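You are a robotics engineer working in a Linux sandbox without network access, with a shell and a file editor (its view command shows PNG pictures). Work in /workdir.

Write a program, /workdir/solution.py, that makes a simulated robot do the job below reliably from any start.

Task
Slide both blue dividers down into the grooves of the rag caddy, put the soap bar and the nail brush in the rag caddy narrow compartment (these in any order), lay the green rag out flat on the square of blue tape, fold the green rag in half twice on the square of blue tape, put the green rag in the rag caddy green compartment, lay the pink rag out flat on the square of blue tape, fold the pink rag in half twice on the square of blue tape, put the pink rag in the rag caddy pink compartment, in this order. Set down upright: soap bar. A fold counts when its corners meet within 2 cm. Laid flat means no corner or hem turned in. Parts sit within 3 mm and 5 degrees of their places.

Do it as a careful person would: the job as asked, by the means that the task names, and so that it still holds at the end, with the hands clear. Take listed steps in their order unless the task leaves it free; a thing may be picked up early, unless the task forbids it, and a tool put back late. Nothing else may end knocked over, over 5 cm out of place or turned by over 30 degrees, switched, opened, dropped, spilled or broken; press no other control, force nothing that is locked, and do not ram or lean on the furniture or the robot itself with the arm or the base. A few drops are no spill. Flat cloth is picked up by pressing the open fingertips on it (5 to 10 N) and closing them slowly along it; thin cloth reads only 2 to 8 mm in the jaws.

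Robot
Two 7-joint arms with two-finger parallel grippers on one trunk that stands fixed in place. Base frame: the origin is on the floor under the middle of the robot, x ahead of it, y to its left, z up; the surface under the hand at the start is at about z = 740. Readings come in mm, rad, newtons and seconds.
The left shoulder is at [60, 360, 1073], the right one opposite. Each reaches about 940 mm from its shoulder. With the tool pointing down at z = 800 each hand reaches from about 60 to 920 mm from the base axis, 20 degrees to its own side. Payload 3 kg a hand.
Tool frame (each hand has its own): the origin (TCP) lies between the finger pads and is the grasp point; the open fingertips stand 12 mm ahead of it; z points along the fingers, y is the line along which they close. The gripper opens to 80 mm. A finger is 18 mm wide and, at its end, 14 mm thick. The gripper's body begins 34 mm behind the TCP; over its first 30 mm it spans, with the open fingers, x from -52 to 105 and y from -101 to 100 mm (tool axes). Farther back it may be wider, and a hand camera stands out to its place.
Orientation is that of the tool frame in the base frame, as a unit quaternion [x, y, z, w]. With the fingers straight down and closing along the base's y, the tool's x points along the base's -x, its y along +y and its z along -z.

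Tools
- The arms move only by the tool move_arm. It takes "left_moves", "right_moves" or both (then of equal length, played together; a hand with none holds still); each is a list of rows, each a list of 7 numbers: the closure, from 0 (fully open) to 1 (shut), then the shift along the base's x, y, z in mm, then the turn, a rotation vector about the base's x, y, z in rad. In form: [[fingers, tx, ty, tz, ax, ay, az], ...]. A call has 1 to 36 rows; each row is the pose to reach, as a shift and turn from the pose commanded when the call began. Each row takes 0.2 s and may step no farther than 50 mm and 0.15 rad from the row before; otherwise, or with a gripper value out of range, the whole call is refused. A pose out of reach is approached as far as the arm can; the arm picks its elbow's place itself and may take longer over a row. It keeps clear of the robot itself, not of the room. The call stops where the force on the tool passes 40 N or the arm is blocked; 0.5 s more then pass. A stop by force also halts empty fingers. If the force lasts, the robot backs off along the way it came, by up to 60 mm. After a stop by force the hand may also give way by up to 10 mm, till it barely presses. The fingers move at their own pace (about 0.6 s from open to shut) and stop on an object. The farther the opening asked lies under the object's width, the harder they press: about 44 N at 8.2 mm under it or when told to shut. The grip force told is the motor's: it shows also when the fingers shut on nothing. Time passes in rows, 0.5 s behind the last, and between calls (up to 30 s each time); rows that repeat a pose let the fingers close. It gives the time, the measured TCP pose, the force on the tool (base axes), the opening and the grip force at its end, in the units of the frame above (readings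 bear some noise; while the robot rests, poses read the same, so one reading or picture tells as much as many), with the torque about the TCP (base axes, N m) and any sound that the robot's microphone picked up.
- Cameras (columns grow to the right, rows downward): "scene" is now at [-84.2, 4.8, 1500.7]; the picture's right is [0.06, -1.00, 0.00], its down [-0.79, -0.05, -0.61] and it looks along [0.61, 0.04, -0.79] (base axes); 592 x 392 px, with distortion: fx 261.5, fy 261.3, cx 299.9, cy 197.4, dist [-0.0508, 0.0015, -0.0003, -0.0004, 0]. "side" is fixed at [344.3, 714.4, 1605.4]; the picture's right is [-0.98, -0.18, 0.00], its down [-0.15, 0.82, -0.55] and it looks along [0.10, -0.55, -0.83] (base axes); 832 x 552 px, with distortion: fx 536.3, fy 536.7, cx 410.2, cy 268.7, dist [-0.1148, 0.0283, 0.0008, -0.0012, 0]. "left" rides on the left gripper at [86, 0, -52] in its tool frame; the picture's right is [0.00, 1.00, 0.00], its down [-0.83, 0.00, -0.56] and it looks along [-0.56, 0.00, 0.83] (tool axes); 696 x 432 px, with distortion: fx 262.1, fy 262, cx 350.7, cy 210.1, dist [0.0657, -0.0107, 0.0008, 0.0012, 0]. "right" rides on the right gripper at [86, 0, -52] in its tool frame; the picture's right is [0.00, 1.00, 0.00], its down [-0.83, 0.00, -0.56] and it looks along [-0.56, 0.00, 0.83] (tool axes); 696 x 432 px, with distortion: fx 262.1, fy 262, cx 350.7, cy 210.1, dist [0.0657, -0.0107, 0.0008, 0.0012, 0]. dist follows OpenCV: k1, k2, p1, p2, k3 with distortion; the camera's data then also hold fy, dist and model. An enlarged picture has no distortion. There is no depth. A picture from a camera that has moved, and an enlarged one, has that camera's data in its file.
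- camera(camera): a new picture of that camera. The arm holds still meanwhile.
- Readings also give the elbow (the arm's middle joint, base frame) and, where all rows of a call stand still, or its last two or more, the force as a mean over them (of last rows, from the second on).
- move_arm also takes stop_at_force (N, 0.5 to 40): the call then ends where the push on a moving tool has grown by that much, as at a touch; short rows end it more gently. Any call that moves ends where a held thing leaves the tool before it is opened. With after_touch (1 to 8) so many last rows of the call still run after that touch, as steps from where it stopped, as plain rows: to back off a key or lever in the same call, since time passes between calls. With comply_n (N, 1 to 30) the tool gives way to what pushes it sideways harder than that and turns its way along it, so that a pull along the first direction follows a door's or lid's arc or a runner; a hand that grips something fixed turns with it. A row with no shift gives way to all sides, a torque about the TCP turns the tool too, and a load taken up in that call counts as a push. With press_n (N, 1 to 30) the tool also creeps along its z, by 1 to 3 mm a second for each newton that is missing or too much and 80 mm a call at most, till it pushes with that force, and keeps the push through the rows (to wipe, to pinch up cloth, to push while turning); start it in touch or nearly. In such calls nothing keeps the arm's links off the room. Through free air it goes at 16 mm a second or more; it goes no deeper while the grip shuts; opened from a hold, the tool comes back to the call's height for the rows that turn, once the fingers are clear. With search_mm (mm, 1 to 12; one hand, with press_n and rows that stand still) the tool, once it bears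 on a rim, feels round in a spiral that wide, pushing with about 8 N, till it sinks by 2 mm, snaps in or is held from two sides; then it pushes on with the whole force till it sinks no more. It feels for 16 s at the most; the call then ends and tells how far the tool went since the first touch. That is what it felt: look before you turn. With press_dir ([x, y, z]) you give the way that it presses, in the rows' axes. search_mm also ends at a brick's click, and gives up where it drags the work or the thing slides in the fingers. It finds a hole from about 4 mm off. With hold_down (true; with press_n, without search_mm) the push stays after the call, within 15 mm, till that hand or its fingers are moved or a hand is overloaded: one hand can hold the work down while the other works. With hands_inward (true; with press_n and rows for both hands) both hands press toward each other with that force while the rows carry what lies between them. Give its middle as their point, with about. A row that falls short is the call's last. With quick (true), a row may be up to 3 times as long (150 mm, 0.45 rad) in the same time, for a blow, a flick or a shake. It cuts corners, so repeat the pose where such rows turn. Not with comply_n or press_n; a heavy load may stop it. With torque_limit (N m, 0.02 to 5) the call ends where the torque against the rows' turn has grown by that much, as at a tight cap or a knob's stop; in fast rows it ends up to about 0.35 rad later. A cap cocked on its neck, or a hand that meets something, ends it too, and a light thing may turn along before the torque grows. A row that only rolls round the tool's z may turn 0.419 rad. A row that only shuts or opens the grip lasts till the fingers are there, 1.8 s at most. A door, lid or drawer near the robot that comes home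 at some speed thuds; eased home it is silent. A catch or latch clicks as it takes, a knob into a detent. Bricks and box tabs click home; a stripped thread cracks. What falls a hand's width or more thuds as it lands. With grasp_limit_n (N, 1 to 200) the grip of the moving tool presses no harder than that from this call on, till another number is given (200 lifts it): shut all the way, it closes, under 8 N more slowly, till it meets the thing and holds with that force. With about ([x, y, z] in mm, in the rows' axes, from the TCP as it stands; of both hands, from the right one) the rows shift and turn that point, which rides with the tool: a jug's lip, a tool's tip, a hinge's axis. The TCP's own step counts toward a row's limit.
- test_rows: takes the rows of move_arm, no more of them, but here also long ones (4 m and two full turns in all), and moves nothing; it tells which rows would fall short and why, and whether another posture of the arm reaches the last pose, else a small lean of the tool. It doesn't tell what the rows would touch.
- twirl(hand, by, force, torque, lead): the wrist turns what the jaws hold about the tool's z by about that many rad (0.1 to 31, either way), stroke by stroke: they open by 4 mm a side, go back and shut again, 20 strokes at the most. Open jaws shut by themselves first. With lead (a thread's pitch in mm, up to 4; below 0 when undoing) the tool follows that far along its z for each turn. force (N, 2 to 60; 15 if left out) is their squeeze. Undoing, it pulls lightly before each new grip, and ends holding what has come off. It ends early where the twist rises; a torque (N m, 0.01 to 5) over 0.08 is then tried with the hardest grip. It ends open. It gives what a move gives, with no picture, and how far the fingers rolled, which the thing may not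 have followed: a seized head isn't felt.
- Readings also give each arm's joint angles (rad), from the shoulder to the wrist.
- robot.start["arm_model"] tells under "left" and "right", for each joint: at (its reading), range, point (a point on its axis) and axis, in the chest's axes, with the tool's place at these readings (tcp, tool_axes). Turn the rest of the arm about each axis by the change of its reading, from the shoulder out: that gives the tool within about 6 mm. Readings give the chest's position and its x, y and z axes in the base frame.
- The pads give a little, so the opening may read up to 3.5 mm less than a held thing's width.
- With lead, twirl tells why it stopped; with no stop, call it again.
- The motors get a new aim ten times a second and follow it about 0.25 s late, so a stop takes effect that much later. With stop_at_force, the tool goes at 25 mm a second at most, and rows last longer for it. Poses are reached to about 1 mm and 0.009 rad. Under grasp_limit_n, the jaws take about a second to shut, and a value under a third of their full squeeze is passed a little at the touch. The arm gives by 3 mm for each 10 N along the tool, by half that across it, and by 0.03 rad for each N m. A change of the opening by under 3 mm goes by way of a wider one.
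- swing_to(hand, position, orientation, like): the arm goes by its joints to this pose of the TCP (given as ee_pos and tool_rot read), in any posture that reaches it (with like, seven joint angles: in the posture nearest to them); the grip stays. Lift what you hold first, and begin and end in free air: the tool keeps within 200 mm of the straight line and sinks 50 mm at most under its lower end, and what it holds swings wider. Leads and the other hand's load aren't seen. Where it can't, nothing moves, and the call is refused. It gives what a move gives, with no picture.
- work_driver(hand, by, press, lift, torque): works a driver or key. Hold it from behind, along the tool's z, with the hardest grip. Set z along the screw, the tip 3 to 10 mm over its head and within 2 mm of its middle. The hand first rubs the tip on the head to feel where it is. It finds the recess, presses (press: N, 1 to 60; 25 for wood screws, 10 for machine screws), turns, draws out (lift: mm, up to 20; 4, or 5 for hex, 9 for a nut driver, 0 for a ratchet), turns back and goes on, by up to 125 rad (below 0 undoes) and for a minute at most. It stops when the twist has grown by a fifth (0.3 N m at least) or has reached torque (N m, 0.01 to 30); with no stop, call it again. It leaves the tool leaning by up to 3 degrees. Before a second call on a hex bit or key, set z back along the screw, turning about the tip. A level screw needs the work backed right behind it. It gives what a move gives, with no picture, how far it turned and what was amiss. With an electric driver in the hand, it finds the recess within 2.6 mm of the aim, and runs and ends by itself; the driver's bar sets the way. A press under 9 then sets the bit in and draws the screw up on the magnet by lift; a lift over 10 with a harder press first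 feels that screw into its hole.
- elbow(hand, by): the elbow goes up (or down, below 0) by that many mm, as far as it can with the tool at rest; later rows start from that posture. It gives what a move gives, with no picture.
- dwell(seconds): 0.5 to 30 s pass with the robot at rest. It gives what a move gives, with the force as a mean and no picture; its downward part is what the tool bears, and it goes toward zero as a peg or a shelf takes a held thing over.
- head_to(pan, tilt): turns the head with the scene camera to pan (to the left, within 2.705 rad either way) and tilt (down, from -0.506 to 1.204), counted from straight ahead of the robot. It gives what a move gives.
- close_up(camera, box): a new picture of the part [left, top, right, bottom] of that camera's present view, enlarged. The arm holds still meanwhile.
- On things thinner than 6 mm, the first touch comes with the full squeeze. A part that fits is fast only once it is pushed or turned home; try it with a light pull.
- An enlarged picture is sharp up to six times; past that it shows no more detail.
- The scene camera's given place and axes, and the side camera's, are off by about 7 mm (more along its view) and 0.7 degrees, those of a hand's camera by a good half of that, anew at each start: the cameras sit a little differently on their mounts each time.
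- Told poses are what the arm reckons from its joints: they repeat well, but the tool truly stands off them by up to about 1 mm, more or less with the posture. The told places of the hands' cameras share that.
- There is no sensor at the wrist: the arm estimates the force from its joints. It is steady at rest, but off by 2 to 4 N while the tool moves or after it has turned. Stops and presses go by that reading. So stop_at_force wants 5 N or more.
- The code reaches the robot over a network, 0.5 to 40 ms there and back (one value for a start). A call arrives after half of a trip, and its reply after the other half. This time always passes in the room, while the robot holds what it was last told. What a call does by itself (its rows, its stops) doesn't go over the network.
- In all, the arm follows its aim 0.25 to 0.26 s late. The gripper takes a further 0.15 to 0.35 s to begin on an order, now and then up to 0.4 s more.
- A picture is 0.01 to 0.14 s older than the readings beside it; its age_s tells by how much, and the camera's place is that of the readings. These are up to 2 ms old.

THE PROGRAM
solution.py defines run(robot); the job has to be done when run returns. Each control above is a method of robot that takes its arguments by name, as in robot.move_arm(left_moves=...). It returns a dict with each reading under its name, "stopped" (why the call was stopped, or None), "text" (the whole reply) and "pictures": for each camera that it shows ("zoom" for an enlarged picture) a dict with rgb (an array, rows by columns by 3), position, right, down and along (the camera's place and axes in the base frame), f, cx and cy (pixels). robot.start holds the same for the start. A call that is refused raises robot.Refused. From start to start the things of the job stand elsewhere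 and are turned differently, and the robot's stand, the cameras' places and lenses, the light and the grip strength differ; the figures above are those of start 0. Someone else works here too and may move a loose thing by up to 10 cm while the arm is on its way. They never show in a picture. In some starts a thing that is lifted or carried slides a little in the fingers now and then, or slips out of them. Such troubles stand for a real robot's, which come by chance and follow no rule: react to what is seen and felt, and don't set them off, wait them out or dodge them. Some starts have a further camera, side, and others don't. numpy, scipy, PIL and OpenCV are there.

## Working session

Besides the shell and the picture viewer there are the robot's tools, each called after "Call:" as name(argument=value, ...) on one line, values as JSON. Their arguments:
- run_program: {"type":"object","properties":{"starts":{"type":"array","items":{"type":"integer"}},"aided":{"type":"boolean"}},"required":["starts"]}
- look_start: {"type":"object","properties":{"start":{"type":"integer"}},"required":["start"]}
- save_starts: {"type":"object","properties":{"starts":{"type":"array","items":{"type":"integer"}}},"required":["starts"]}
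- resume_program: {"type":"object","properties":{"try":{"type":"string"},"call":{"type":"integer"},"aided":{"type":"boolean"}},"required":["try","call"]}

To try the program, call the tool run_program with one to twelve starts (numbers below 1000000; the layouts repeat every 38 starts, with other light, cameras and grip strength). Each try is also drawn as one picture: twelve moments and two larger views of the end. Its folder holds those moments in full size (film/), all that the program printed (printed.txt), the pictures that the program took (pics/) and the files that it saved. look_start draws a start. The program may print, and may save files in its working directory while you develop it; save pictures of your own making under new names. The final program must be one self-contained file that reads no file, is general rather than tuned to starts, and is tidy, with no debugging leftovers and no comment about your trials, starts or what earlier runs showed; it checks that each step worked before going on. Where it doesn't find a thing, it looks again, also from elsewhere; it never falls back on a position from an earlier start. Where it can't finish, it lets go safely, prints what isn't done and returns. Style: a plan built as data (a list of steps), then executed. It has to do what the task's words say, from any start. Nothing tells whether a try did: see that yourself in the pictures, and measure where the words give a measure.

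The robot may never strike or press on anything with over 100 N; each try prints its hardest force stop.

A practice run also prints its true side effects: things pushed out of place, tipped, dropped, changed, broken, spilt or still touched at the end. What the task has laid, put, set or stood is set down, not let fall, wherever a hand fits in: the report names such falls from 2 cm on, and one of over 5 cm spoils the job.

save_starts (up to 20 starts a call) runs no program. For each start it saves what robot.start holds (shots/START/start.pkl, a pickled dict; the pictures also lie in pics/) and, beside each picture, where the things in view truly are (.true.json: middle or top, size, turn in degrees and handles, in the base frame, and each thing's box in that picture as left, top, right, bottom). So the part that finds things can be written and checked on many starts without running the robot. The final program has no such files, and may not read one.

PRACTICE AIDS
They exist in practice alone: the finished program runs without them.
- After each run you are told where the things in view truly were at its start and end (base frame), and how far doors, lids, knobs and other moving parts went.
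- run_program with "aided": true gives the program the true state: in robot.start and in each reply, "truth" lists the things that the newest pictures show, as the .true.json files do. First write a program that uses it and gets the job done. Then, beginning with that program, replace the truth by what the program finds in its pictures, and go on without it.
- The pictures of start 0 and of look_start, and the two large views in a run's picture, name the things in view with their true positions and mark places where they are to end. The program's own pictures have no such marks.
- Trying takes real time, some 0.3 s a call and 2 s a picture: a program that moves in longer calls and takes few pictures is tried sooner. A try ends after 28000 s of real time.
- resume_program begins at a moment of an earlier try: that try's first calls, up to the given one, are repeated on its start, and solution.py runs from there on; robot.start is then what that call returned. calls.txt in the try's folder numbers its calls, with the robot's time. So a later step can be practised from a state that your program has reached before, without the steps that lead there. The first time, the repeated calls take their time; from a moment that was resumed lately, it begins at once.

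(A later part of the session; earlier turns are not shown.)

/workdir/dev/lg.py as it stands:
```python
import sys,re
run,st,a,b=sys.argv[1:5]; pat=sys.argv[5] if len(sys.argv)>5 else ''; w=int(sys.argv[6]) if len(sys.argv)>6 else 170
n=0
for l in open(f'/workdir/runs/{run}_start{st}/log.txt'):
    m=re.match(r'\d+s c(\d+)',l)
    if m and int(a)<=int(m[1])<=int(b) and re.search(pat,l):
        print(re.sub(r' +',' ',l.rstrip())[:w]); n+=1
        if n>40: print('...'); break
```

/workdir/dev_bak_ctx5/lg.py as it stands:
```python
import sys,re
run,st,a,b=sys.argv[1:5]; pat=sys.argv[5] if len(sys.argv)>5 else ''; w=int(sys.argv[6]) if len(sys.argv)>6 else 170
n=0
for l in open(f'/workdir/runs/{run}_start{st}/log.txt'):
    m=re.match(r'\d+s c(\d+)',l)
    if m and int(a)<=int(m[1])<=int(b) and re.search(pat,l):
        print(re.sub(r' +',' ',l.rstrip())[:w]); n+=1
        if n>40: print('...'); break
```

Call:
run_program(starts=[0,2,3,5,6,7,9,10,12,13,14,15], aided=true)

```text
start 0: the program ran to its end; ended at 654 s after 345 calls; force stops 0; side effects: rag brush was dropped, not set down; picture: runs/041_start0/film.png
truly, at the start (base frame, mm): rag caddy middle [506.0, 347.0, 760.0], turned 117.0 degrees; divider middle [553.0, 33.0, 769.0], turned 16.0 degrees; divider middle [541.0, 76.0, 769.0], turned 16.0 degrees; soap bar middle [676.0, 90.0, 764.0], turned 106.0 degrees; rag caddy narrow compartment top [351.0, 269.0, 746.0], turned 117.0 degrees; nail brush middle [737.0, 107.0, 764.0], turned 106.0 degrees; green rag middle [355.0, -306.0, 757.0], its own corners [[285.0, -381.0, 741.0], [346.0, -305.0, 741.0], [380.0, -184.0, 741.0], [313.0, -342.0, 742.0]], 26% lying open; square of blue tape top [440.0, -40.0, 740.0],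 turned -90.0 degrees; rag caddy green compartment top [604.0, 395.0, 746.0], turned 117.0 degrees; pink rag middle [601.0, -301.0, 761.0], its own corners [[634.0, -337.0, 746.0], [663.0, -238.0, 766.0], [635.0, -250.0, 762.0], [533.0, -394.0, 741.0]], 29% lying open; rag caddy pink compartment top [449.0, 318.0, 746.0], turned 117.0 degrees; divider board middle [610.0, 72.0, 750.0], turned 16.0 degrees
truly, at the end (base frame, mm): rag caddy middle [583.0, 390.0, 760.0], turned 116.0 degrees; divider middle [603.0, 399.0, 769.0], turned -64.0 degrees; divider middle [448.0, 324.0, 769.0], turned 116.0 degrees; soap bar middle [676.0, 89.0, 764.0], turned 106.0 degrees; rag caddy narrow compartment top [427.0, 313.0, 746.0], turned 116.0 degrees; nail brush middle [755.0, 63.0, 757.0], turned 3.0 degrees; green rag middle [355.0, -306.0, 757.0], its own corners [[285.0, -381.0, 741.0], [346.0, -305.0, 741.0], [380.0, -184.0, 741.0], [313.0, -342.0, 742.0]], 26% lying open; square of blue tape top [440.0, -40.0, 740.0], turned -90.0 degrees; rag caddy green compartment top [681.0, 438.0, 746.0], turned 116.0 degrees; pink rag middle [601.0, -301.0, 761.0], its own corners [[634.0, -337.0, 746.0], [663.0, -238.0, 766.0], [635.0, -250.0, 762.0], [533.0, -394.0, 741.0]], 29% lying open; rag caddy pink compartment top [525.0, 361.0, 746.0], turned 116.0 degrees
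TROUBLE brush the nail brush cannot be taken up again

start 2: the program ran to its end; ended at 494 s after 259 calls; force stops 0; side effects: none; picture: runs/041_start2/film.png
truly, at the start (base frame, mm): rag caddy middle [420.0, 228.0, 760.0], turned 179.0 degrees; divider middle [660.0, -221.0, 769.0], turned 40.0 degrees; divider middle [631.0, -188.0, 769.0], turned 40.0 degrees; soap bar middle [747.0, -119.0, 764.0], turned 130.0 degrees; rag caddy narrow compartment top [417.0, 54.0, 746.0], turned 179.0 degrees; nail brush middle [796.0, -77.0, 764.0], turned 130.0 degrees; green rag middle [353.0, -435.0, 758.0], its own corners [[291.0, -530.0, 741.0], [336.0, -447.0, 741.0], [355.0, -308.0, 741.0], [341.0, -489.0, 771.0]], 27% lying open; square of blue tape top [440.0, -140.0, 740.0], turned -90.0 degrees; rag caddy green compartment top [422.0, 337.0, 746.0], turned 179.0 degrees; pink rag middle [575.0, -434.0, 759.0], its own corners [[623.0, -445.0, 741.0], [584.0, -342.0, 750.0], [528.0, -341.0, 741.0], [549.0, -554.0, 741.0]], 34% lying open; rag caddy pink compartment top [419.0, 163.0, 746.0], turned 179.0 degrees; divider board middle [695.0, -163.0, 750.0], turned 40.0 degrees
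truly, at the end (base frame, mm): rag caddy middle [421.0, 227.0, 760.0], turned 179.0 degrees; divider middle [421.0, 250.0, 769.0], turned 179.0 degrees; divider middle [418.0, 77.0, 769.0], turned 179.0 degrees; soap bar middle [386.0, 53.0, 764.0], turned 179.0 degrees; rag caddy narrow compartment top [417.0, 54.0, 746.0], turned 179.0 degrees; nail brush middle [468.0, 50.0, 764.0], turned 178.0 degrees; green rag middle [353.0, -435.0, 758.0], its own corners [[291.0, -530.0, 741.0], [336.0, -447.0, 741.0], [355.0, -308.0, 741.0], [341.0, -489.0, 771.0]], 27% lying open; square of blue tape top [440.0, -140.0, 740.0], turned -90.0 degrees; rag caddy green compartment top [423.0, 336.0, 746.0], turned 179.0 degrees; pink rag middle [575.0, -434.0, 759.0], its own corners [[623.0, -445.0, 741.0], [584.0, -342.0, 750.0], [528.0, -341.0, 741.0], [549.0, -554.0, 741.0]], 34% lying open; rag caddy pink compartment top [420.0, 163.0, 746.0], turned 179.0 degrees

start 3: the program ran to its end; ended at 362 s after 199 calls; force stops 0; side effects: none; picture: runs/041_start3/film.png
truly, at the start (base frame, mm): rag caddy middle [581.0, 298.0, 760.0], turned -88.0 degrees; divider middle [411.0, 23.0, 769.0], turned 4.0 degrees; divider middle [408.0, 67.0, 769.0], turned 4.0 degrees; soap bar middle [542.0, 54.0, 764.0], turned 94.0 degrees; rag caddy narrow compartment top [755.0, 303.0, 746.0], turned -88.0 degrees; nail brush middle [606.0, 59.0, 764.0], turned 94.0 degrees; green rag middle [343.0, -391.0, 760.0], its own corners [[272.0, -456.0, 743.0], [325.0, -395.0, 741.0], [350.0, -285.0, 741.0], [295.0, -420.0, 777.0]], 23% lying open; square of blue tape top [440.0, -90.0, 740.0], turned -90.0 degrees; rag caddy green compartment top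 [472.0, 295.0, 746.0], turned -88.0 degrees; pink rag middle [554.0, -365.0, 760.0], its own corners [[580.0, -396.0, 741.0], [568.0, -279.0, 743.0], [569.0, -268.0, 742.0], [457.0, -458.0, 741.0]], 35% lying open; rag caddy pink compartment top [646.0, 300.0, 746.0], turned -88.0 degrees; divider board middle [475.0, 50.0, 750.0], turned 4.0 degrees
truly, at the end (base frame, mm): rag caddy middle [581.0, 298.0, 760.0], turned -88.0 degrees; divider middle [520.0, 35.0, 747.0], turned -1.0 degrees; divider middle [454.0, -5.0, 769.0], turned 4.0 degrees; soap bar middle [587.0, -18.0, 764.0], turned 91.0 degrees; rag caddy narrow compartment top [755.0, 303.0, 746.0], turned -88.0 degrees; nail brush middle [652.0, -11.0, 764.0], turned 94.0 degrees; green rag middle [343.0, -391.0, 760.0], its own corners [[272.0, -456.0, 743.0], [325.0, -395.0, 741.0], [350.0, -285.0, 741.0], [295.0, -420.0, 777.0]], 23% lying open; square of blue tape top [440.0, -90.0, 740.0], turned -90.0 degrees; rag caddy green compartment top [472.0, 295.0, 746.0], turned -88.0 degrees; pink rag middle [554.0, -365.0, 760.0], its own corners [[580.0, -396.0, 741.0], [568.0, -279.0, 743.0], [569.0, -268.0, 742.0], [457.0, -458.0, 741.0]], 35% lying open; rag caddy pink compartment top [646.0, 300.0, 746.0], turned -88.0 degrees
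TROUBLE first divider the divider cannot be taken up again

start 5: the program ran to its end; ended at 532 s after 290 calls; force stops 1, the hardest at 40 N; side effects: none; picture: runs/041_start5/film.png
truly, at the start (base frame, mm): rag caddy middle [487.0, 253.0, 760.0], turned -7.0 degrees; divider middle [669.0, -135.0, 769.0], turned -7.0 degrees; divider middle [674.0, -91.0, 769.0], turned -7.0 degrees; soap bar middle [804.0, -130.0, 764.0], turned 83.0 degrees; rag caddy narrow compartment top [509.0, 425.0, 746.0], turned -7.0 degrees; nail brush middle [867.0, -138.0, 764.0], turned 83.0 degrees; green rag middle [363.0, -427.0, 757.0], its own corners [[308.0, -514.0, 741.0], [348.0, -432.0, 741.0], [369.0, -308.0, 741.0], [330.0, -474.0, 743.0]], 26% lying open; square of blue tape top [440.0, -90.0, 740.0], turned -90.0 degrees; rag caddy green compartment top [473.0, 145.0, 746.0], turned -7.0 degrees; pink rag middle [531.0, -476.0, 757.0], its own corners [[538.0, -525.0, 742.0], [594.0, -384.0, 744.0], [513.0, -381.0, 741.0], [442.0, -576.0, 741.0]], 35% lying open; rag caddy pink compartment top [495.0, 317.0, 746.0], turned -7.0 degrees; divider board middle [736.0, -121.0, 750.0], turned -7.0 degrees
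truly, at the end (base frame, mm): rag caddy middle [484.0, 371.0, 760.0], turned -8.0 degrees; divider middle [480.0, 349.0, 769.0], turned -8.0 degrees; divider middle [699.0, 179.0, 743.0], turned -106.0 degrees; soap bar middle [643.0, -30.0, 764.0], turned 82.0 degrees; rag caddy narrow compartment top [508.0, 543.0, 746.0], turned -8.0 degrees; nail brush middle [706.0, -38.0, 764.0], turned 82.0 degrees; green rag middle [363.0, -427.0, 757.0], its own corners [[308.0, -514.0, 741.0], [348.0, -432.0, 741.0], [369.0, -308.0, 741.0], [330.0, -474.0, 743.0]], 26% lying open; square of blue tape top [440.0, -90.0, 740.0], turned -90.0 degrees; rag caddy green compartment top [469.0, 263.0, 746.0], turned -8.0 degrees; pink rag middle [531.0, -476.0, 757.0], its own corners [[538.0, -525.0, 742.0], [594.0, -384.0, 744.0], [513.0, -381.0, 741.0], [442.0, -576.0, 741.0]], 35% lying open; rag caddy pink compartment top [493.0, 435.0, 746.0], turned -8.0 degrees
TROUBLE second divider the divider cannot be taken up again

start 6: the program ran to its end; ended at 615 s after 316 calls; force stops 0; side effects: none; picture: runs/041_start6/film.png
truly, at the start (base frame, mm): rag caddy middle [485.0, 325.0, 760.0], turned -81.0 degrees; divider middle [691.0, -113.0, 769.0], turned 7.0 degrees; divider middle [685.0, -70.0, 769.0], turned 7.0 degrees; soap bar middle [820.0, -76.0, 764.0], turned 97.0 degrees; rag caddy narrow compartment top [656.0, 351.0, 746.0], turned -81.0 degrees; nail brush middle [884.0, -68.0, 764.0], turned 97.0 degrees; green rag middle [362.0, -323.0, 758.0], its own corners [[298.0, -394.0, 741.0], [335.0, -336.0, 741.0], [379.0, -216.0, 741.0], [331.0, -315.0, 774.0]], 24% lying open; square of blue tape top [440.0, -90.0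, 740.0], turned -90.0 degrees; rag caddy green compartment top [377.0, 308.0, 746.0], turned -81.0 degrees; pink rag middle [557.0, -342.0, 757.0], its own corners [[593.0, -379.0, 743.0], [603.0, -256.0, 748.0], [549.0, -236.0, 742.0], [483.0, -444.0, 741.0]], 36% lying open; rag caddy pink compartment top [549.0, 335.0, 746.0], turned -81.0 degrees; divider board middle [753.0, -84.0, 750.0], turned 7.0 degrees
truly, at the end (base frame, mm): rag caddy middle [485.0, 326.0, 760.0], turned -81.0 degrees; divider middle [464.0, 323.0, 769.0], turned -81.0 degrees; divider middle [634.0, 351.0, 769.0], turned -81.0 degrees; soap bar middle [663.0, 322.0, 764.0], turned 98.0 degrees; rag caddy narrow compartment top [656.0, 354.0, 746.0], turned -81.0 degrees; nail brush middle [651.0, 404.0, 764.0], turned 98.0 degrees; green rag middle [362.0, -323.0, 758.0], its own corners [[298.0, -394.0, 741.0], [335.0, -336.0, 741.0], [379.0, -216.0, 741.0], [331.0, -315.0, 774.0]], 24% lying open; square of blue tape top [440.0, -90.0, 740.0], turned -90.0 degrees; rag caddy green compartment top [378.0, 309.0, 746.0], turned -81.0 degrees; pink rag middle [557.0, -342.0, 757.0], its own corners [[593.0, -379.0, 743.0], [603.0, -256.0, 748.0], [549.0, -236.0, 742.0], [483.0, -444.0, 741.0]], 36% lying open; rag caddy pink compartment top [549.0, 336.0, 746.0], turned -81.0 degrees

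start 7: the program ran to its end; ended at 482 s after 243 calls; force stops 0; side effects: none; picture: runs/041_start7/film.png
truly, at the start (base frame, mm): rag caddy middle [426.0, 270.0, 760.0], turned 16.0 degrees; divider middle [817.0, 86.0, 769.0], turned -137.0 degrees; divider middle [847.0, 54.0, 769.0], turned -137.0 degrees; soap bar middle [734.0, -20.0, 764.0], turned -47.0 degrees; rag caddy narrow compartment top [378.0, 437.0, 746.0], turned 16.0 degrees; nail brush middle [688.0, -64.0, 764.0], turned -47.0 degrees; green rag middle [342.0, -401.0, 758.0], its own corners [[287.0, -483.0, 742.0], [326.0, -406.0, 741.0], [331.0, -285.0, 741.0], [345.0, -462.0, 762.0]], 25% lying open; square of blue tape top [440.0, -90.0, 740.0], turned -90.0 degrees; rag caddy green compartment top [456.0, 165.0, 746.0], turned 16.0 degrees; pink rag middle [551.0, -442.0, 756.0], its own corners [[591.0, -467.0, 741.0], [577.0, -343.0, 742.0], [569.0, -385.0, 743.0], [483.0, -537.0, 741.0]], 36% lying open; rag caddy pink compartment top [408.0, 332.0, 746.0], turned 16.0 degrees; divider board middle [784.0, 26.0, 750.0], turned -137.0 degrees
truly, at the end (base frame, mm): rag caddy middle [469.0, 388.0, 760.0], turned 16.0 degrees; divider middle [379.0, 0.0, 743.0], turned 41.0 degrees; divider middle [767.0, 92.0, 769.0], turned -137.0 degrees; soap bar middle [656.0, 15.0, 764.0], turned -47.0 degrees; rag caddy narrow compartment top [422.0, 555.0, 746.0], turned 16.0 degrees; nail brush middle [610.0, -29.0, 764.0], turned -47.0 degrees; green rag middle [342.0, -401.0, 758.0], its own corners [[287.0, -483.0, 742.0], [326.0, -406.0, 741.0], [331.0, -285.0, 741.0], [345.0, -462.0, 762.0]], 25% lying open; square of blue tape top [440.0,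 -90.0, 740.0], turned -90.0 degrees; rag caddy green compartment top [498.0, 283.0, 746.0], turned 16.0 degrees; pink rag middle [551.0, -442.0, 756.0], its own corners [[591.0, -467.0, 741.0], [577.0, -343.0, 742.0], [569.0, -385.0, 743.0], [483.0, -537.0, 741.0]], 36% lying open; rag caddy pink compartment top [451.0, 450.0, 746.0], turned 16.0 degrees
TROUBLE first divider the divider cannot be taken up again

start 9: the program ran to its end; ended at 622 s after 421 calls; force stops 0; side effects: rag caddy is still touched; picture: runs/041_start9/film.png
truly, at the start (base frame, mm): rag caddy middle [537.0, 158.0, 760.0], turned -92.0 degrees; divider middle [626.0, -60.0, 769.0], turned -117.0 degrees; divider middle [665.0, -80.0, 769.0], turned -117.0 degrees; soap bar middle [585.0, -188.0, 764.0], turned -27.0 degrees; rag caddy narrow compartment top [710.0, 151.0, 746.0], turned -92.0 degrees; nail brush middle [555.0, -245.0, 764.0], turned -27.0 degrees; green rag middle [408.0, -467.0, 757.0], its own corners [[345.0, -547.0, 742.0], [378.0, -486.0, 741.0], [434.0, -354.0, 741.0], [403.0, -498.0, 779.0]], 24% lying open; square of blue tape top [490.0, -140.0, 740.0], turned -90.0 degrees; rag caddy green compartment top [428.0, 163.0, 746.0], turned -92.0 degrees; pink rag middle [588.0, -491.0, 757.0], its own corners [[590.0, -538.0, 741.0], [635.0, -411.0, 746.0], [600.0, -448.0, 759.0], [528.0, -607.0, 741.0]], 32% lying open; rag caddy pink compartment top [601.0, 156.0, 746.0], turned -92.0 degrees; divider board middle [616.0, -128.0, 750.0], turned -117.0 degrees
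truly, at the end (base frame, mm): rag caddy middle [355.0, 302.0, 760.0], turned 46.0 degrees; divider middle [525.0, 536.0, 743.0], turned -118.0 degrees; divider middle [439.0, -30.0, 763.0], turned -135.0 degrees; soap bar middle [569.0, -175.0, 764.0], turned -27.0 degrees; rag caddy narrow compartment top [231.0, 424.0, 746.0], turned 46.0 degrees; nail brush middle [540.0, -232.0, 764.0], turned -27.0 degrees; green rag middle [408.0, -467.0, 757.0], its own corners [[345.0, -547.0, 742.0], [378.0, -486.0, 741.0], [434.0, -354.0, 741.0], [403.0, -498.0, 779.0]], 24% lying open; square of blue tape top [490.0, -140.0, 740.0], turned -90.0 degrees; rag caddy green compartment top [433.0, 226.0, 746.0], turned 46.0 degrees; pink rag middle [588.0, -491.0, 757.0], its own corners [[590.0, -538.0, 741.0], [635.0, -411.0, 746.0], [600.0, -448.0, 759.0], [528.0, -607.0, 741.0]], 32% lying open; rag caddy pink compartment top [309.0, 347.0, 746.0], turned 46.0 degrees
TROUBLE second divider the divider is not in its place

start 10: the program ran to its end; ended at 517 s after 262 calls; force stops 0; side effects: rag brush was dropped, not set down; picture: runs/041_start10/film.png
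truly, at the start (base frame, mm): rag caddy middle [466.0, 194.0, 760.0], turned -6.0 degrees; divider middle [784.0, -186.0, 769.0], turned 78.0 degrees; divider middle [741.0, -177.0, 769.0], turned 78.0 degrees; soap bar middle [790.0, -51.0, 764.0], turned 168.0 degrees; rag caddy narrow compartment top [486.0, 366.0, 746.0], turned -6.0 degrees; nail brush middle [804.0, 11.0, 764.0], turned 168.0 degrees; green rag middle [302.0, -333.0, 757.0], its own corners [[250.0, -422.0, 741.0], [284.0, -345.0, 741.0], [299.0, -208.0, 741.0], [285.0, -367.0, 775.0]], 26% lying open; square of blue tape top [390.0, -40.0, 740.0], turned -90.0 degrees; rag caddy green compartment top [454.0, 85.0, 746.0], turned -6.0 degrees; pink rag middle [529.0, -393.0, 757.0], its own corners [[548.0, -436.0, 741.0], [577.0, -316.0, 744.0], [550.0, -292.0, 773.0], [427.0, -434.0, 741.0]], 37% lying open; rag caddy pink compartment top [473.0, 258.0, 746.0], turned -6.0 degrees
truly, at the end (base frame, mm): rag caddy middle [468.0, 438.0, 760.0], turned -7.0 degrees; divider middle [466.0, 416.0, 769.0], turned 174.0 degrees; divider middle [485.0, 588.0, 769.0], turned 174.0 degrees; soap bar middle [669.0, 29.0, 764.0], turned 168.0 degrees; rag caddy narrow compartment top [487.0, 610.0, 746.0], turned -7.0 degrees; nail brush middle [262.0, 543.0, 753.0], turned 163.0 degrees; green rag middle [302.0, -333.0, 757.0], its own corners [[250.0, -422.0, 741.0], [284.0, -345.0, 741.0], [299.0, -208.0, 741.0], [285.0, -367.0, 775.0]], 26% lying open; square of blue tape top [390.0, -40.0, 740.0], turned -90.0 degrees; rag caddy green compartment top [455.0, 330.0, 746.0], turned -7.0 degrees; pink rag middle [529.0, -393.0, 757.0], its own corners [[548.0, -436.0, 741.0], [577.0, -316.0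, 744.0], [550.0, -292.0, 773.0], [427.0, -434.0, 741.0]], 37% lying open; rag caddy pink compartment top [475.0, 502.0, 746.0], turned -7.0 degrees
TROUBLE brush the nail brush is not in sight

start 12: the program ran to its end; ended at 525 s after 285 calls; force stops 0; side effects: none; picture: runs/041_start12/film.png
truly, at the start (base frame, mm): rag caddy middle [577.0, 291.0, 760.0], turned -73.0 degrees; divider middle [764.0, -98.0, 769.0], turned 63.0 degrees; divider middle [725.0, -78.0, 769.0], turned 63.0 degrees; soap bar middle [805.0, 30.0, 764.0], turned 153.0 degrees; rag caddy narrow compartment top [743.0, 341.0, 746.0], turned -73.0 degrees; nail brush middle [834.0, 87.0, 764.0], turned 153.0 degrees; green rag middle [403.0, -366.0, 758.0], its own corners [[357.0, -450.0, 742.0], [389.0, -370.0, 741.0], [381.0, -243.0, 741.0], [408.0, -431.0, 773.0]], 25% lying open; square of blue tape top [490.0, -40.0, 740.0], turned -90.0 degrees; rag caddy green compartment top [473.0, 259.0, 746.0], turned -73.0 degrees; pink rag middle [617.0, -429.0, 758.0], its own corners [[653.0, -455.0, 741.0], [631.0, -344.0, 741.0], [637.0, -381.0, 743.0], [562.0, -499.0, 741.0]], 27% lying open; rag caddy pink compartment top [639.0, 310.0, 746.0], turned -73.0 degrees; divider board middle [774.0, -30.0, 750.0], turned 63.0 degrees
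truly, at the end (base frame, mm): rag caddy middle [580.0, 319.0, 760.0], turned -87.0 degrees; divider middle [558.0, 318.0, 769.0], turned 93.0 degrees; divider middle [730.0, 328.0, 769.0], turned 93.0 degrees; soap bar middle [756.0, 295.0, 764.0], turned -86.0 degrees; rag caddy narrow compartment top [753.0, 329.0, 746.0], turned -87.0 degrees; nail brush middle [752.0, 380.0, 764.0], turned -87.0 degrees; green rag middle [403.0, -366.0, 758.0], its own corners [[357.0, -450.0, 742.0], [389.0, -370.0, 741.0], [381.0, -243.0, 741.0], [408.0, -431.0, 773.0]], 25% lying open; square of blue tape top [490.0, -40.0, 740.0], turned -90.0 degrees; rag caddy green compartment top [471.0, 313.0, 746.0], turned -87.0 degrees; pink rag middle [617.0, -429.0, 758.0], its own corners [[653.0, -455.0, 741.0], [631.0, -344.0, 741.0], [637.0, -381.0, 743.0], [562.0, -499.0, 741.0]], 27% lying open; rag caddy pink compartment top [644.0, 323.0, 746.0], turned -87.0 degrees

start 13: the program ran to its end; ended at 63 s after 49 calls; force stops 0; side effects: none; picture: runs/041_start13/film.png
truly, at the start (base frame, mm): rag caddy middle [612.0, 223.0, 760.0], turned 75.0 degrees; divider middle [828.0, -83.0, 769.0], turned -94.0 degrees; divider middle [872.0, -86.0, 769.0], turned -94.0 degrees; soap bar middle [841.0, -217.0, 764.0], turned -4.0 degrees; rag caddy narrow compartment top [444.0, 267.0, 746.0], turned 75.0 degrees; nail brush middle [837.0, -281.0, 764.0], turned -4.0 degrees; green rag middle [351.0, -393.0, 757.0], its own corners [[315.0, -489.0, 741.0], [326.0, -415.0, 741.0], [320.0, -277.0, 741.0], [331.0, -465.0, 761.0]], 26% lying open; square of blue tape top [440.0, -90.0, 740.0], turned -90.0 degrees; rag caddy green compartment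 top [717.0, 196.0, 746.0], turned 75.0 degrees; pink rag middle [541.0, -398.0, 758.0], its own corners [[589.0, -446.0, 741.0], [600.0, -308.0, 748.0], [562.0, -336.0, 756.0], [459.0, -473.0, 741.0]], 36% lying open; rag caddy pink compartment top [549.0, 240.0, 746.0], turned 75.0 degrees
truly, at the end (base frame, mm): rag caddy middle [631.0, 282.0, 760.0], turned 76.0 degrees; divider middle [828.0, -83.0, 769.0], turned -94.0 degrees; divider middle [872.0, -86.0, 769.0], turned -94.0 degrees; soap bar middle [841.0, -217.0, 764.0], turned -4.0 degrees; rag caddy narrow compartment top [463.0, 325.0, 746.0], turned 76.0 degrees; nail brush middle [837.0, -281.0, 764.0], turned -4.0 degrees; green rag middle [351.0, -393.0, 757.0], its own corners [[315.0, -489.0, 741.0], [326.0, -415.0, 741.0], [320.0, -277.0, 741.0], [331.0, -465.0, 761.0]], 26% lying open; square of blue tape top [440.0, -90.0, 740.0], turned -90.0 degrees; rag caddy green compartment top [737.0, 255.0, 746.0], turned 76.0 degrees; pink rag middle [541.0, -398.0, 758.0], its own corners [[589.0, -446.0, 741.0], [600.0, -308.0, 748.0], [562.0, -336.0, 756.0], [459.0, -473.0, 741.0]], 36% lying open; rag caddy pink compartment top [569.0, 298.0, 746.0], turned 76.0 degrees
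TROUBLE bring the board within reach the divider board cannot be made out

start 14: the program ran to its end; ended at 541 s after 284 calls; force stops 0; side effects: none; picture: runs/041_start14/film.png
truly, at the start (base frame, mm): rag caddy middle [627.0, 323.0, 760.0], turned 68.0 degrees; divider middle [656.0, -88.0, 769.0], turned 44.0 degrees; divider middle [625.0, -56.0, 769.0], turned 44.0 degrees; soap bar middle [736.0, 21.0, 764.0], turned 134.0 degrees; rag caddy narrow compartment top [466.0, 388.0, 746.0], turned 68.0 degrees; nail brush middle [781.0, 66.0, 764.0], turned 134.0 degrees; green rag middle [446.0, -351.0, 759.0], its own corners [[404.0, -437.0, 743.0], [432.0, -355.0, 741.0], [402.0, -250.0, 741.0], [460.0, -409.0, 757.0]], 24% lying open; square of blue tape top [540.0, -40.0, 740.0], turned -90.0 degrees; rag caddy green compartment top [728.0, 282.0, 746.0], turned 68.0 degrees; pink rag middle [639.0, -396.0, 757.0], its own corners [[669.0, -446.0, 741.0], [700.0, -329.0, 741.0], [682.0, -345.0, 757.0], [564.0, -416.0, 741.0]], 34% lying open; rag caddy pink compartment top [567.0, 347.0, 746.0], turned 68.0 degrees; divider board middle [687.0, -27.0, 750.0], turned 44.0 degrees
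truly, at the end (base frame, mm): rag caddy middle [619.0, 335.0, 760.0], turned 72.0 degrees; divider middle [640.0, 329.0, 769.0], turned 72.0 degrees; divider middle [476.0, 382.0, 769.0], turned 72.0 degrees; soap bar middle [464.0, 420.0, 764.0], turned -108.0 degrees; rag caddy narrow compartment top [454.0, 389.0, 746.0], turned 72.0 degrees; nail brush middle [437.0, 341.0, 764.0], turned -109.0 degrees; green rag middle [446.0, -351.0, 759.0], its own corners [[404.0, -437.0, 743.0], [432.0, -355.0, 741.0], [402.0, -250.0, 741.0], [460.0, -409.0, 757.0]], 24% lying open; square of blue tape top [540.0, -40.0, 740.0], turned -90.0 degrees; rag caddy green compartment top [723.0, 302.0, 746.0], turned 72.0 degrees; pink rag middle [639.0, -396.0, 757.0], its own corners [[669.0, -446.0, 741.0], [700.0, -329.0, 741.0], [682.0, -345.0, 757.0], [564.0, -416.0, 741.0]], 34% lying open; rag caddy pink compartment top [558.0, 355.0, 746.0], turned 72.0 degrees

start 15: the program ran to its end; ended at 721 s after 391 calls; force stops 0; side effects: none; picture: runs/041_start15/film.png
truly, at the start (base frame, mm): rag caddy middle [595.0, 381.0, 760.0], turned -157.0 degrees; divider middle [456.0, 34.0, 769.0], turned -6.0 degrees; divider middle [461.0, 78.0, 769.0], turned -6.0 degrees; soap bar middle [591.0, 42.0, 764.0], turned 84.0 degrees; rag caddy narrow compartment top [663.0, 222.0, 746.0], turned -157.0 degrees; nail brush middle [654.0, 36.0, 764.0], turned 84.0 degrees; green rag middle [412.0, -363.0, 758.0], its own corners [[329.0, -404.0, 741.0], [396.0, -362.0, 741.0], [446.0, -252.0, 741.0], [351.0, -416.0, 757.0]], 25% lying open; square of blue tape top [490.0, -40.0, 740.0], turned -90.0 degrees; rag caddy green compartment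 top [552.0, 481.0, 746.0], turned -157.0 degrees; pink rag middle [646.0, -340.0, 758.0], its own corners [[669.0, -381.0, 741.0], [672.0, -261.0, 743.0], [626.0, -237.0, 741.0], [584.0, -453.0, 741.0]], 34% lying open; rag caddy pink compartment top [620.0, 322.0, 746.0], turned -157.0 degrees; divider board middle [523.0, 49.0, 750.0], turned -6.0 degrees
truly, at the end (base frame, mm): rag caddy middle [594.0, 383.0, 760.0], turned -157.0 degrees; divider middle [586.0, 404.0, 769.0], turned 22.0 degrees; divider middle [652.0, 244.0, 769.0], turned -157.0 degrees; soap bar middle [631.0, 209.0, 764.0], turned 21.0 degrees; rag caddy narrow compartment top [660.0, 223.0, 746.0], turned -157.0 degrees; nail brush middle [705.0, 241.0, 764.0], turned 22.0 degrees; green rag middle [412.0, -363.0, 758.0], its own corners [[329.0, -404.0, 741.0], [396.0, -362.0, 741.0], [446.0, -252.0, 741.0], [351.0, -416.0, 757.0]], 25% lying open; square of blue tape top [490.0, -40.0, 740.0], turned -90.0 degrees; rag caddy green compartment top [552.0, 484.0, 746.0], turned -157.0 degrees; pink rag middle [646.0, -340.0, 758.0], its own corners [[669.0, -381.0, 741.0], [672.0, -261.0, 743.0], [626.0, -237.0, 741.0], [584.0, -453.0, 741.0]], 34% lying open; rag caddy pink compartment top [618.0, 323.0, 746.0], turned -157.0 degrees; divider board middle [443.0, 369.0, 750.0], turned -65.0 degrees
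TROUBLE put the board and the caddy back the divider board could not be slid where it is needed
```

```bash
cd /workdir/dev; for s in 0 3 5 7; do echo "## $s"; python3 lg.py 041 $s 0 999 "DELIB|FOUND|RECOVER|missed|DROPPED|TROUBLE|STOP|print|label|Error" 150 | head -24; done
```

```text
## 0
97s c69 DELIBERATE divider 0.0
97s c69 DROPPED divider
118s c84 FOUND divider 0.54 [538.3 103.4 753.3] up [0.02, 0.9, 0.44] yaw 16 err [-3.7 -1.6 -0.7] true yaw 16.0 tilt 120
118s c84 RECOVER divider left upright False plain True None
128s c86 STOP in row 15 (left hand): the force on the tool changed by as much as
150s c101 FOUND divider 0.8 [536.4 73.7 756.9] up [0.0, -0.99, -0.12] yaw 16 err [-3.6 -2.3 -6.1] true yaw 16.0 tilt 90
150s c101 RECOVER divider right upright False plain False ([0.28, -0.45, -0.12], np.float64(68.0))
190s c113 STOP in row 5 (right hand): the arm was blocked (upper arm on something
192s c114 STOP in row 3 (right hand): the arm was blocked (upper arm on something
235s c138 DELIBERATE nail brush 0.5
235s c138 DROPPED nail brush
253s c152 FOUND nail brush 0.48 [378.6 119. 824.1] up [-0.7, 0.54, -0.47] yaw 118 err [-376.4 56. 67.1] true yaw 3.0 tilt 97
272s c160 FOUND nail brush 0.52 [153.2 168.4 783.7] up [0.88, 0.19, 0.44] yaw 90 err [-601.8 105.4 26.7] true yaw 3.0 tilt 97
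290s c168 FOUND nail brush 1.0 [128.3 21.4 754.3] up [1.0, 0.03, -0.02] yaw 108 err [-626.7 -41.6 -2.7] true yaw 3.0 tilt 97
290s c168 RECOVER nail brush left upright False plain False ([-2.83, -0.43, -0.03], 80)
301s c172 missed 3.4
324s c186 FOUND nail brush 1.0 [116.9 -6.6 756.4] up [-0.99, 0.12, 0.01] yaw -126 err [-638.1 -69.6 -0.6] true yaw 3.0 tilt 97
324s c186 RECOVER nail brush left upright False plain True ([-2.19, -0.12, -0.01], np.float64(58.0))
336s c190 missed 0.9
368s c208 FOUND nail brush 1.0 [110.1 -9.8 754.9] up [1.0, -0.06, 0.01] yaw 52 err [-644.9 -72.8 -2.1] true yaw 3.0 tilt 97
368s c208 RECOVER nail brush left upright False plain True ([-2.23, -0.06, -0.01], np.float64(58.0))
381s c212 missed 1.6
414s c230 FOUND nail brush 1.0 [107.8 -4. 753.8] up [1.0, -0.02, 0.02] yaw 50 err [-647.2 -67. -3.2] true yaw 3.0 tilt 97
414s c230 RECOVER nail brush left upright False plain False ([-0.69, -0.43, -0.02], 80)
## 3
49s c40 DELIBERATE divider 0.3
49s c40 DROPPED divider
67s c54 FOUND divider 0.9 [468.6 114.1 743.2] up [0.0, 1.0, 0.0] yaw -2 err [ 2.6 0.1 -2.8] true yaw -1.0 tilt 84
67s c54 RECOVER divider left upright False plain True None
78s c56 STOP in row 18 (left hand): the force on the tool changed by as much as
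99s c71 FOUND divider 0.45 [469.2 90.6 745.5] up [-0.0, 0.99, -0.12] yaw -180 err [ 3.2 0.6 -1.5] true yaw 0.0 tilt 83
99s c71 RECOVER divider left upright False plain True None
112s c73 STOP in row 17 (left hand): the force on the tool changed by as much as
132s c88 FOUND divider 0.37 [485.3 70.5 745.7] up [0.0, 1.0, 0.0] yaw -180 err [ 1.3 -1.5 -1.3] true yaw 0.0 tilt 82
132s c88 RECOVER divider left upright False plain True None
144s c90 STOP in row 17 (left hand): the force on the tool changed by as much as
166s c105 FOUND divider 0.63 [499.2 52.2 743.6] up [-0.01, 1.0, -0.0] yaw 179 err [-1.8 -2.8 -3.4] true yaw -1.0 tilt 83
166s c105 RECOVER divider left upright False plain True None
178s c107 STOP in row 17 (left hand): the force on the tool changed by as much as
201s c122 FOUND divider 0.85 [519.8 33.5 743.6] up [0.0, 1.0, -0.02] yaw 178 err [ 0.8 -0.5 -3.4] true yaw -2.0 tilt 83
201s c122 RECOVER divider left upright False plain True None
212s c124 STOP in row 18 (left hand): the force on the tool changed by as much as
237s c140 FOUND divider 0.82 [520.5 33.5 744.4] up [-0.01, 1.0, -0.04] yaw 179 err [ 1.5 -0.5 -2.6] true yaw -1.0 tilt 83
237s c140 RECOVER divider left upright False plain True None
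248s c142 STOP in row 17 (left hand): the force on the tool changed by as much as
269s c157 FOUND divider 0.82 [520.7 34.6 745.1] up [-0.0, 0.99, 0.11] yaw -1 err [ 1.7 0.6 -1.9] true yaw -1.0 tilt 83
269s c157 RECOVER divider left upright False plain True None
280s c159 STOP in row 18 (left hand): the force on the tool changed by as much as
306s c175 FOUND divider 0.82 [519.3 33.8 744. ] up [-0.0, 1.0, 0.05] yaw -2 err [ 0.3 -0.2 -3. ] true yaw -1.0 tilt 83
## 5
114s c69 STOP in row 5 (left hand): the force on the tool changed by as much as w
152s c91 DELIBERATE divider 1.0
152s c91 DROPPED divider
173s c105 FOUND divider 0.94 [495. 531.4 764.2] up [0.17, 0.99, 0.02] yaw 163 err [-4. 2.4 -2.8] true yaw -17.0 tilt 90
173s c105 RECOVER divider left upright False plain True None
182s c107 STOP in row 13 (left hand): the force on the tool passed its limit at 40
204s c122 FOUND divider 0.93 [488.5 502.1 763.4] up [0.18, 0.98, 0.0] yaw 142 err [-3.5 2.1 -3.6] true yaw -39.0 tilt 90
204s c122 RECOVER divider left upright False plain True ([-0.67, -0.17, 0.0], np.float64(68.0))
227s c129 STOP in row 20 (left hand): the force on the tool changed by as much as
249s c144 FOUND divider 0.94 [697.5 176.7 743.2] up [-0.0, 1.0, 0.0] yaw 73 err [-0.5 -0.3 0.2] true yaw -106.0 tilt 90
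249s c144 RECOVER divider left upright False plain True ([-1.86, -0.0, 0.0], np.float64(68.0))
290s c166 FOUND divider 0.94 [698.8 182.9 743.2] up [-0.0, 1.0, -0.0] yaw 74 err [-0.2 2.9 0.2] true yaw -106.0 tilt 90
290s c166 RECOVER divider left upright False plain True ([-1.85, -0.0, -0.0], np.float64(68.0))
335s c189 FOUND divider 0.94 [697.4 177.9 743.2] up [-0.0, 1.0, -0.01] yaw 75 err [-0.6 -0.1 0.2] true yaw -105.0 tilt 90
335s c189 RECOVER divider left upright False plain True ([-1.83, -0.0, -0.01], np.float64(68.0))
356s c196 STOP in row 20 (left hand): the force on the tool changed by as much as
377s c211 FOUND divider 0.93 [699. 179.9 743.1] up [0.0, 1.0, 0.0] yaw 73 err [ 0. -0.1 0.1] true yaw -106.0 tilt 90
377s c211 RECOVER divider left upright False plain True ([-1.86, 0.0, 0.0], np.float64(68.0))
421s c234 FOUND divider 0.94 [697.8 180.2 743.2] up [-0.0, 1.0, -0.0] yaw -105 err [-1.2 0.2 0.2] true yaw -105.0 tilt 90
421s c234 RECOVER divider left upright False plain True ([-1.83, 0.0, 0.0], np.float64(68.0))
441s c241 STOP in row 20 (left hand): the force on the tool changed by as much as
462s c256 FOUND divider 0.94 [698.1 181.3 743.3] up [0.0, -1.0, -0.01] yaw 74 err [-0.9 0.3 0.3] true yaw -106.0 tilt 90
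462s c256 RECOVER divider left upright False plain True ([-1.85, 0.0, 0.01], np.float64(68.0))
506s c279 FOUND divider 0.93 [698.2 180.7 743.3] up [-0.0, 1.0, -0.0] yaw 74 err [-0.8 0.7 0.3] true yaw -106.0 tilt 90
## 7
92s c60 DELIBERATE divider 1.0
92s c60 DROPPED divider
110s c74 FOUND divider 0.95 [491.1 356.6 763.5] up [-0.18, 0.98, -0.08] yaw -156 err [ 2.1 0.6 -4.5] true yaw -155.0 tilt 88
110s c74 RECOVER divider left upright False plain True ([0.41, 0.16, -0.08], np.float64(68.0))
137s c81 STOP in row 20 (left hand): the force on the tool changed by as much as
160s c96 FOUND divider 0.93 [381.8 -1.4 743.3] up [0.0, 1.0, 0.01] yaw -138 err [-0.2 0.6 0.3] true yaw 41.0 tilt 90
160s c96 RECOVER divider right upright False plain False ([0.73, -0.45, 0.01], np.float64(68.0))
180s c100 missed 37.3
203s c115 FOUND divider 0.93 [381. -1.6 743.2] up [-0.0, 1.0, -0.0] yaw -139 err [-1. 0.4 0.2] true yaw 41.0 tilt 90
203s c115 RECOVER divider left upright False plain True ([-2.42, 0.0, 0.0], np.float64(68.0))
223s c122 STOP in row 20 (left hand): the force on the tool changed by as much as
246s c137 FOUND divider 0.92 [379. 0.5 743.3] up [0.0, 1.0, -0.01] yaw -138 err [0. 0.5 0.3] true yaw 41.0 tilt 90
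246s c137 RECOVER divider right upright False plain False ([0.73, -0.45, -0.01], np.float64(68.0))
267s c141 missed 32.1
291s c156 FOUND divider 0.92 [379.9 0.9 743.5] up [-0.0, -1.0, 0.01] yaw 42 err [0.9 0.9 0.5] true yaw 41.0 tilt 90
291s c156 RECOVER divider right upright False plain False ([0.73, -0.45, 0.01], np.float64(68.0))
306s c159 missed 32.6
330s c174 FOUND divider 0.91 [377.6 -0.3 743.2] up [0.0, 1.0, -0.0] yaw -139 err [-1.4 -0.3 0.2] true yaw 41.0 tilt 90
330s c174 RECOVER divider left upright False plain True ([-2.42, -0.0, 0.0], np.float64(68.0))
349s c181 STOP in row 20 (left hand): the force on the tool changed by as much as
376s c197 FOUND divider 0.8 [380.5 22.1 743.2] up [-0.0, 1.0, -0.0] yaw -137 err [0.5 1.1 0.2] true yaw 43.0 tilt 90
376s c197 RECOVER divider right upright False plain False ([0.75, -0.45, -0.0], np.float64(68.0))
392s c200 missed 10.2
413s c214 FOUND divider 0.8 [380. 22.1 743.5] up [-0.0, 1.0, -0.0] yaw -136 err [0. 1.1 0.5] true yaw 43.0 tilt 90
```

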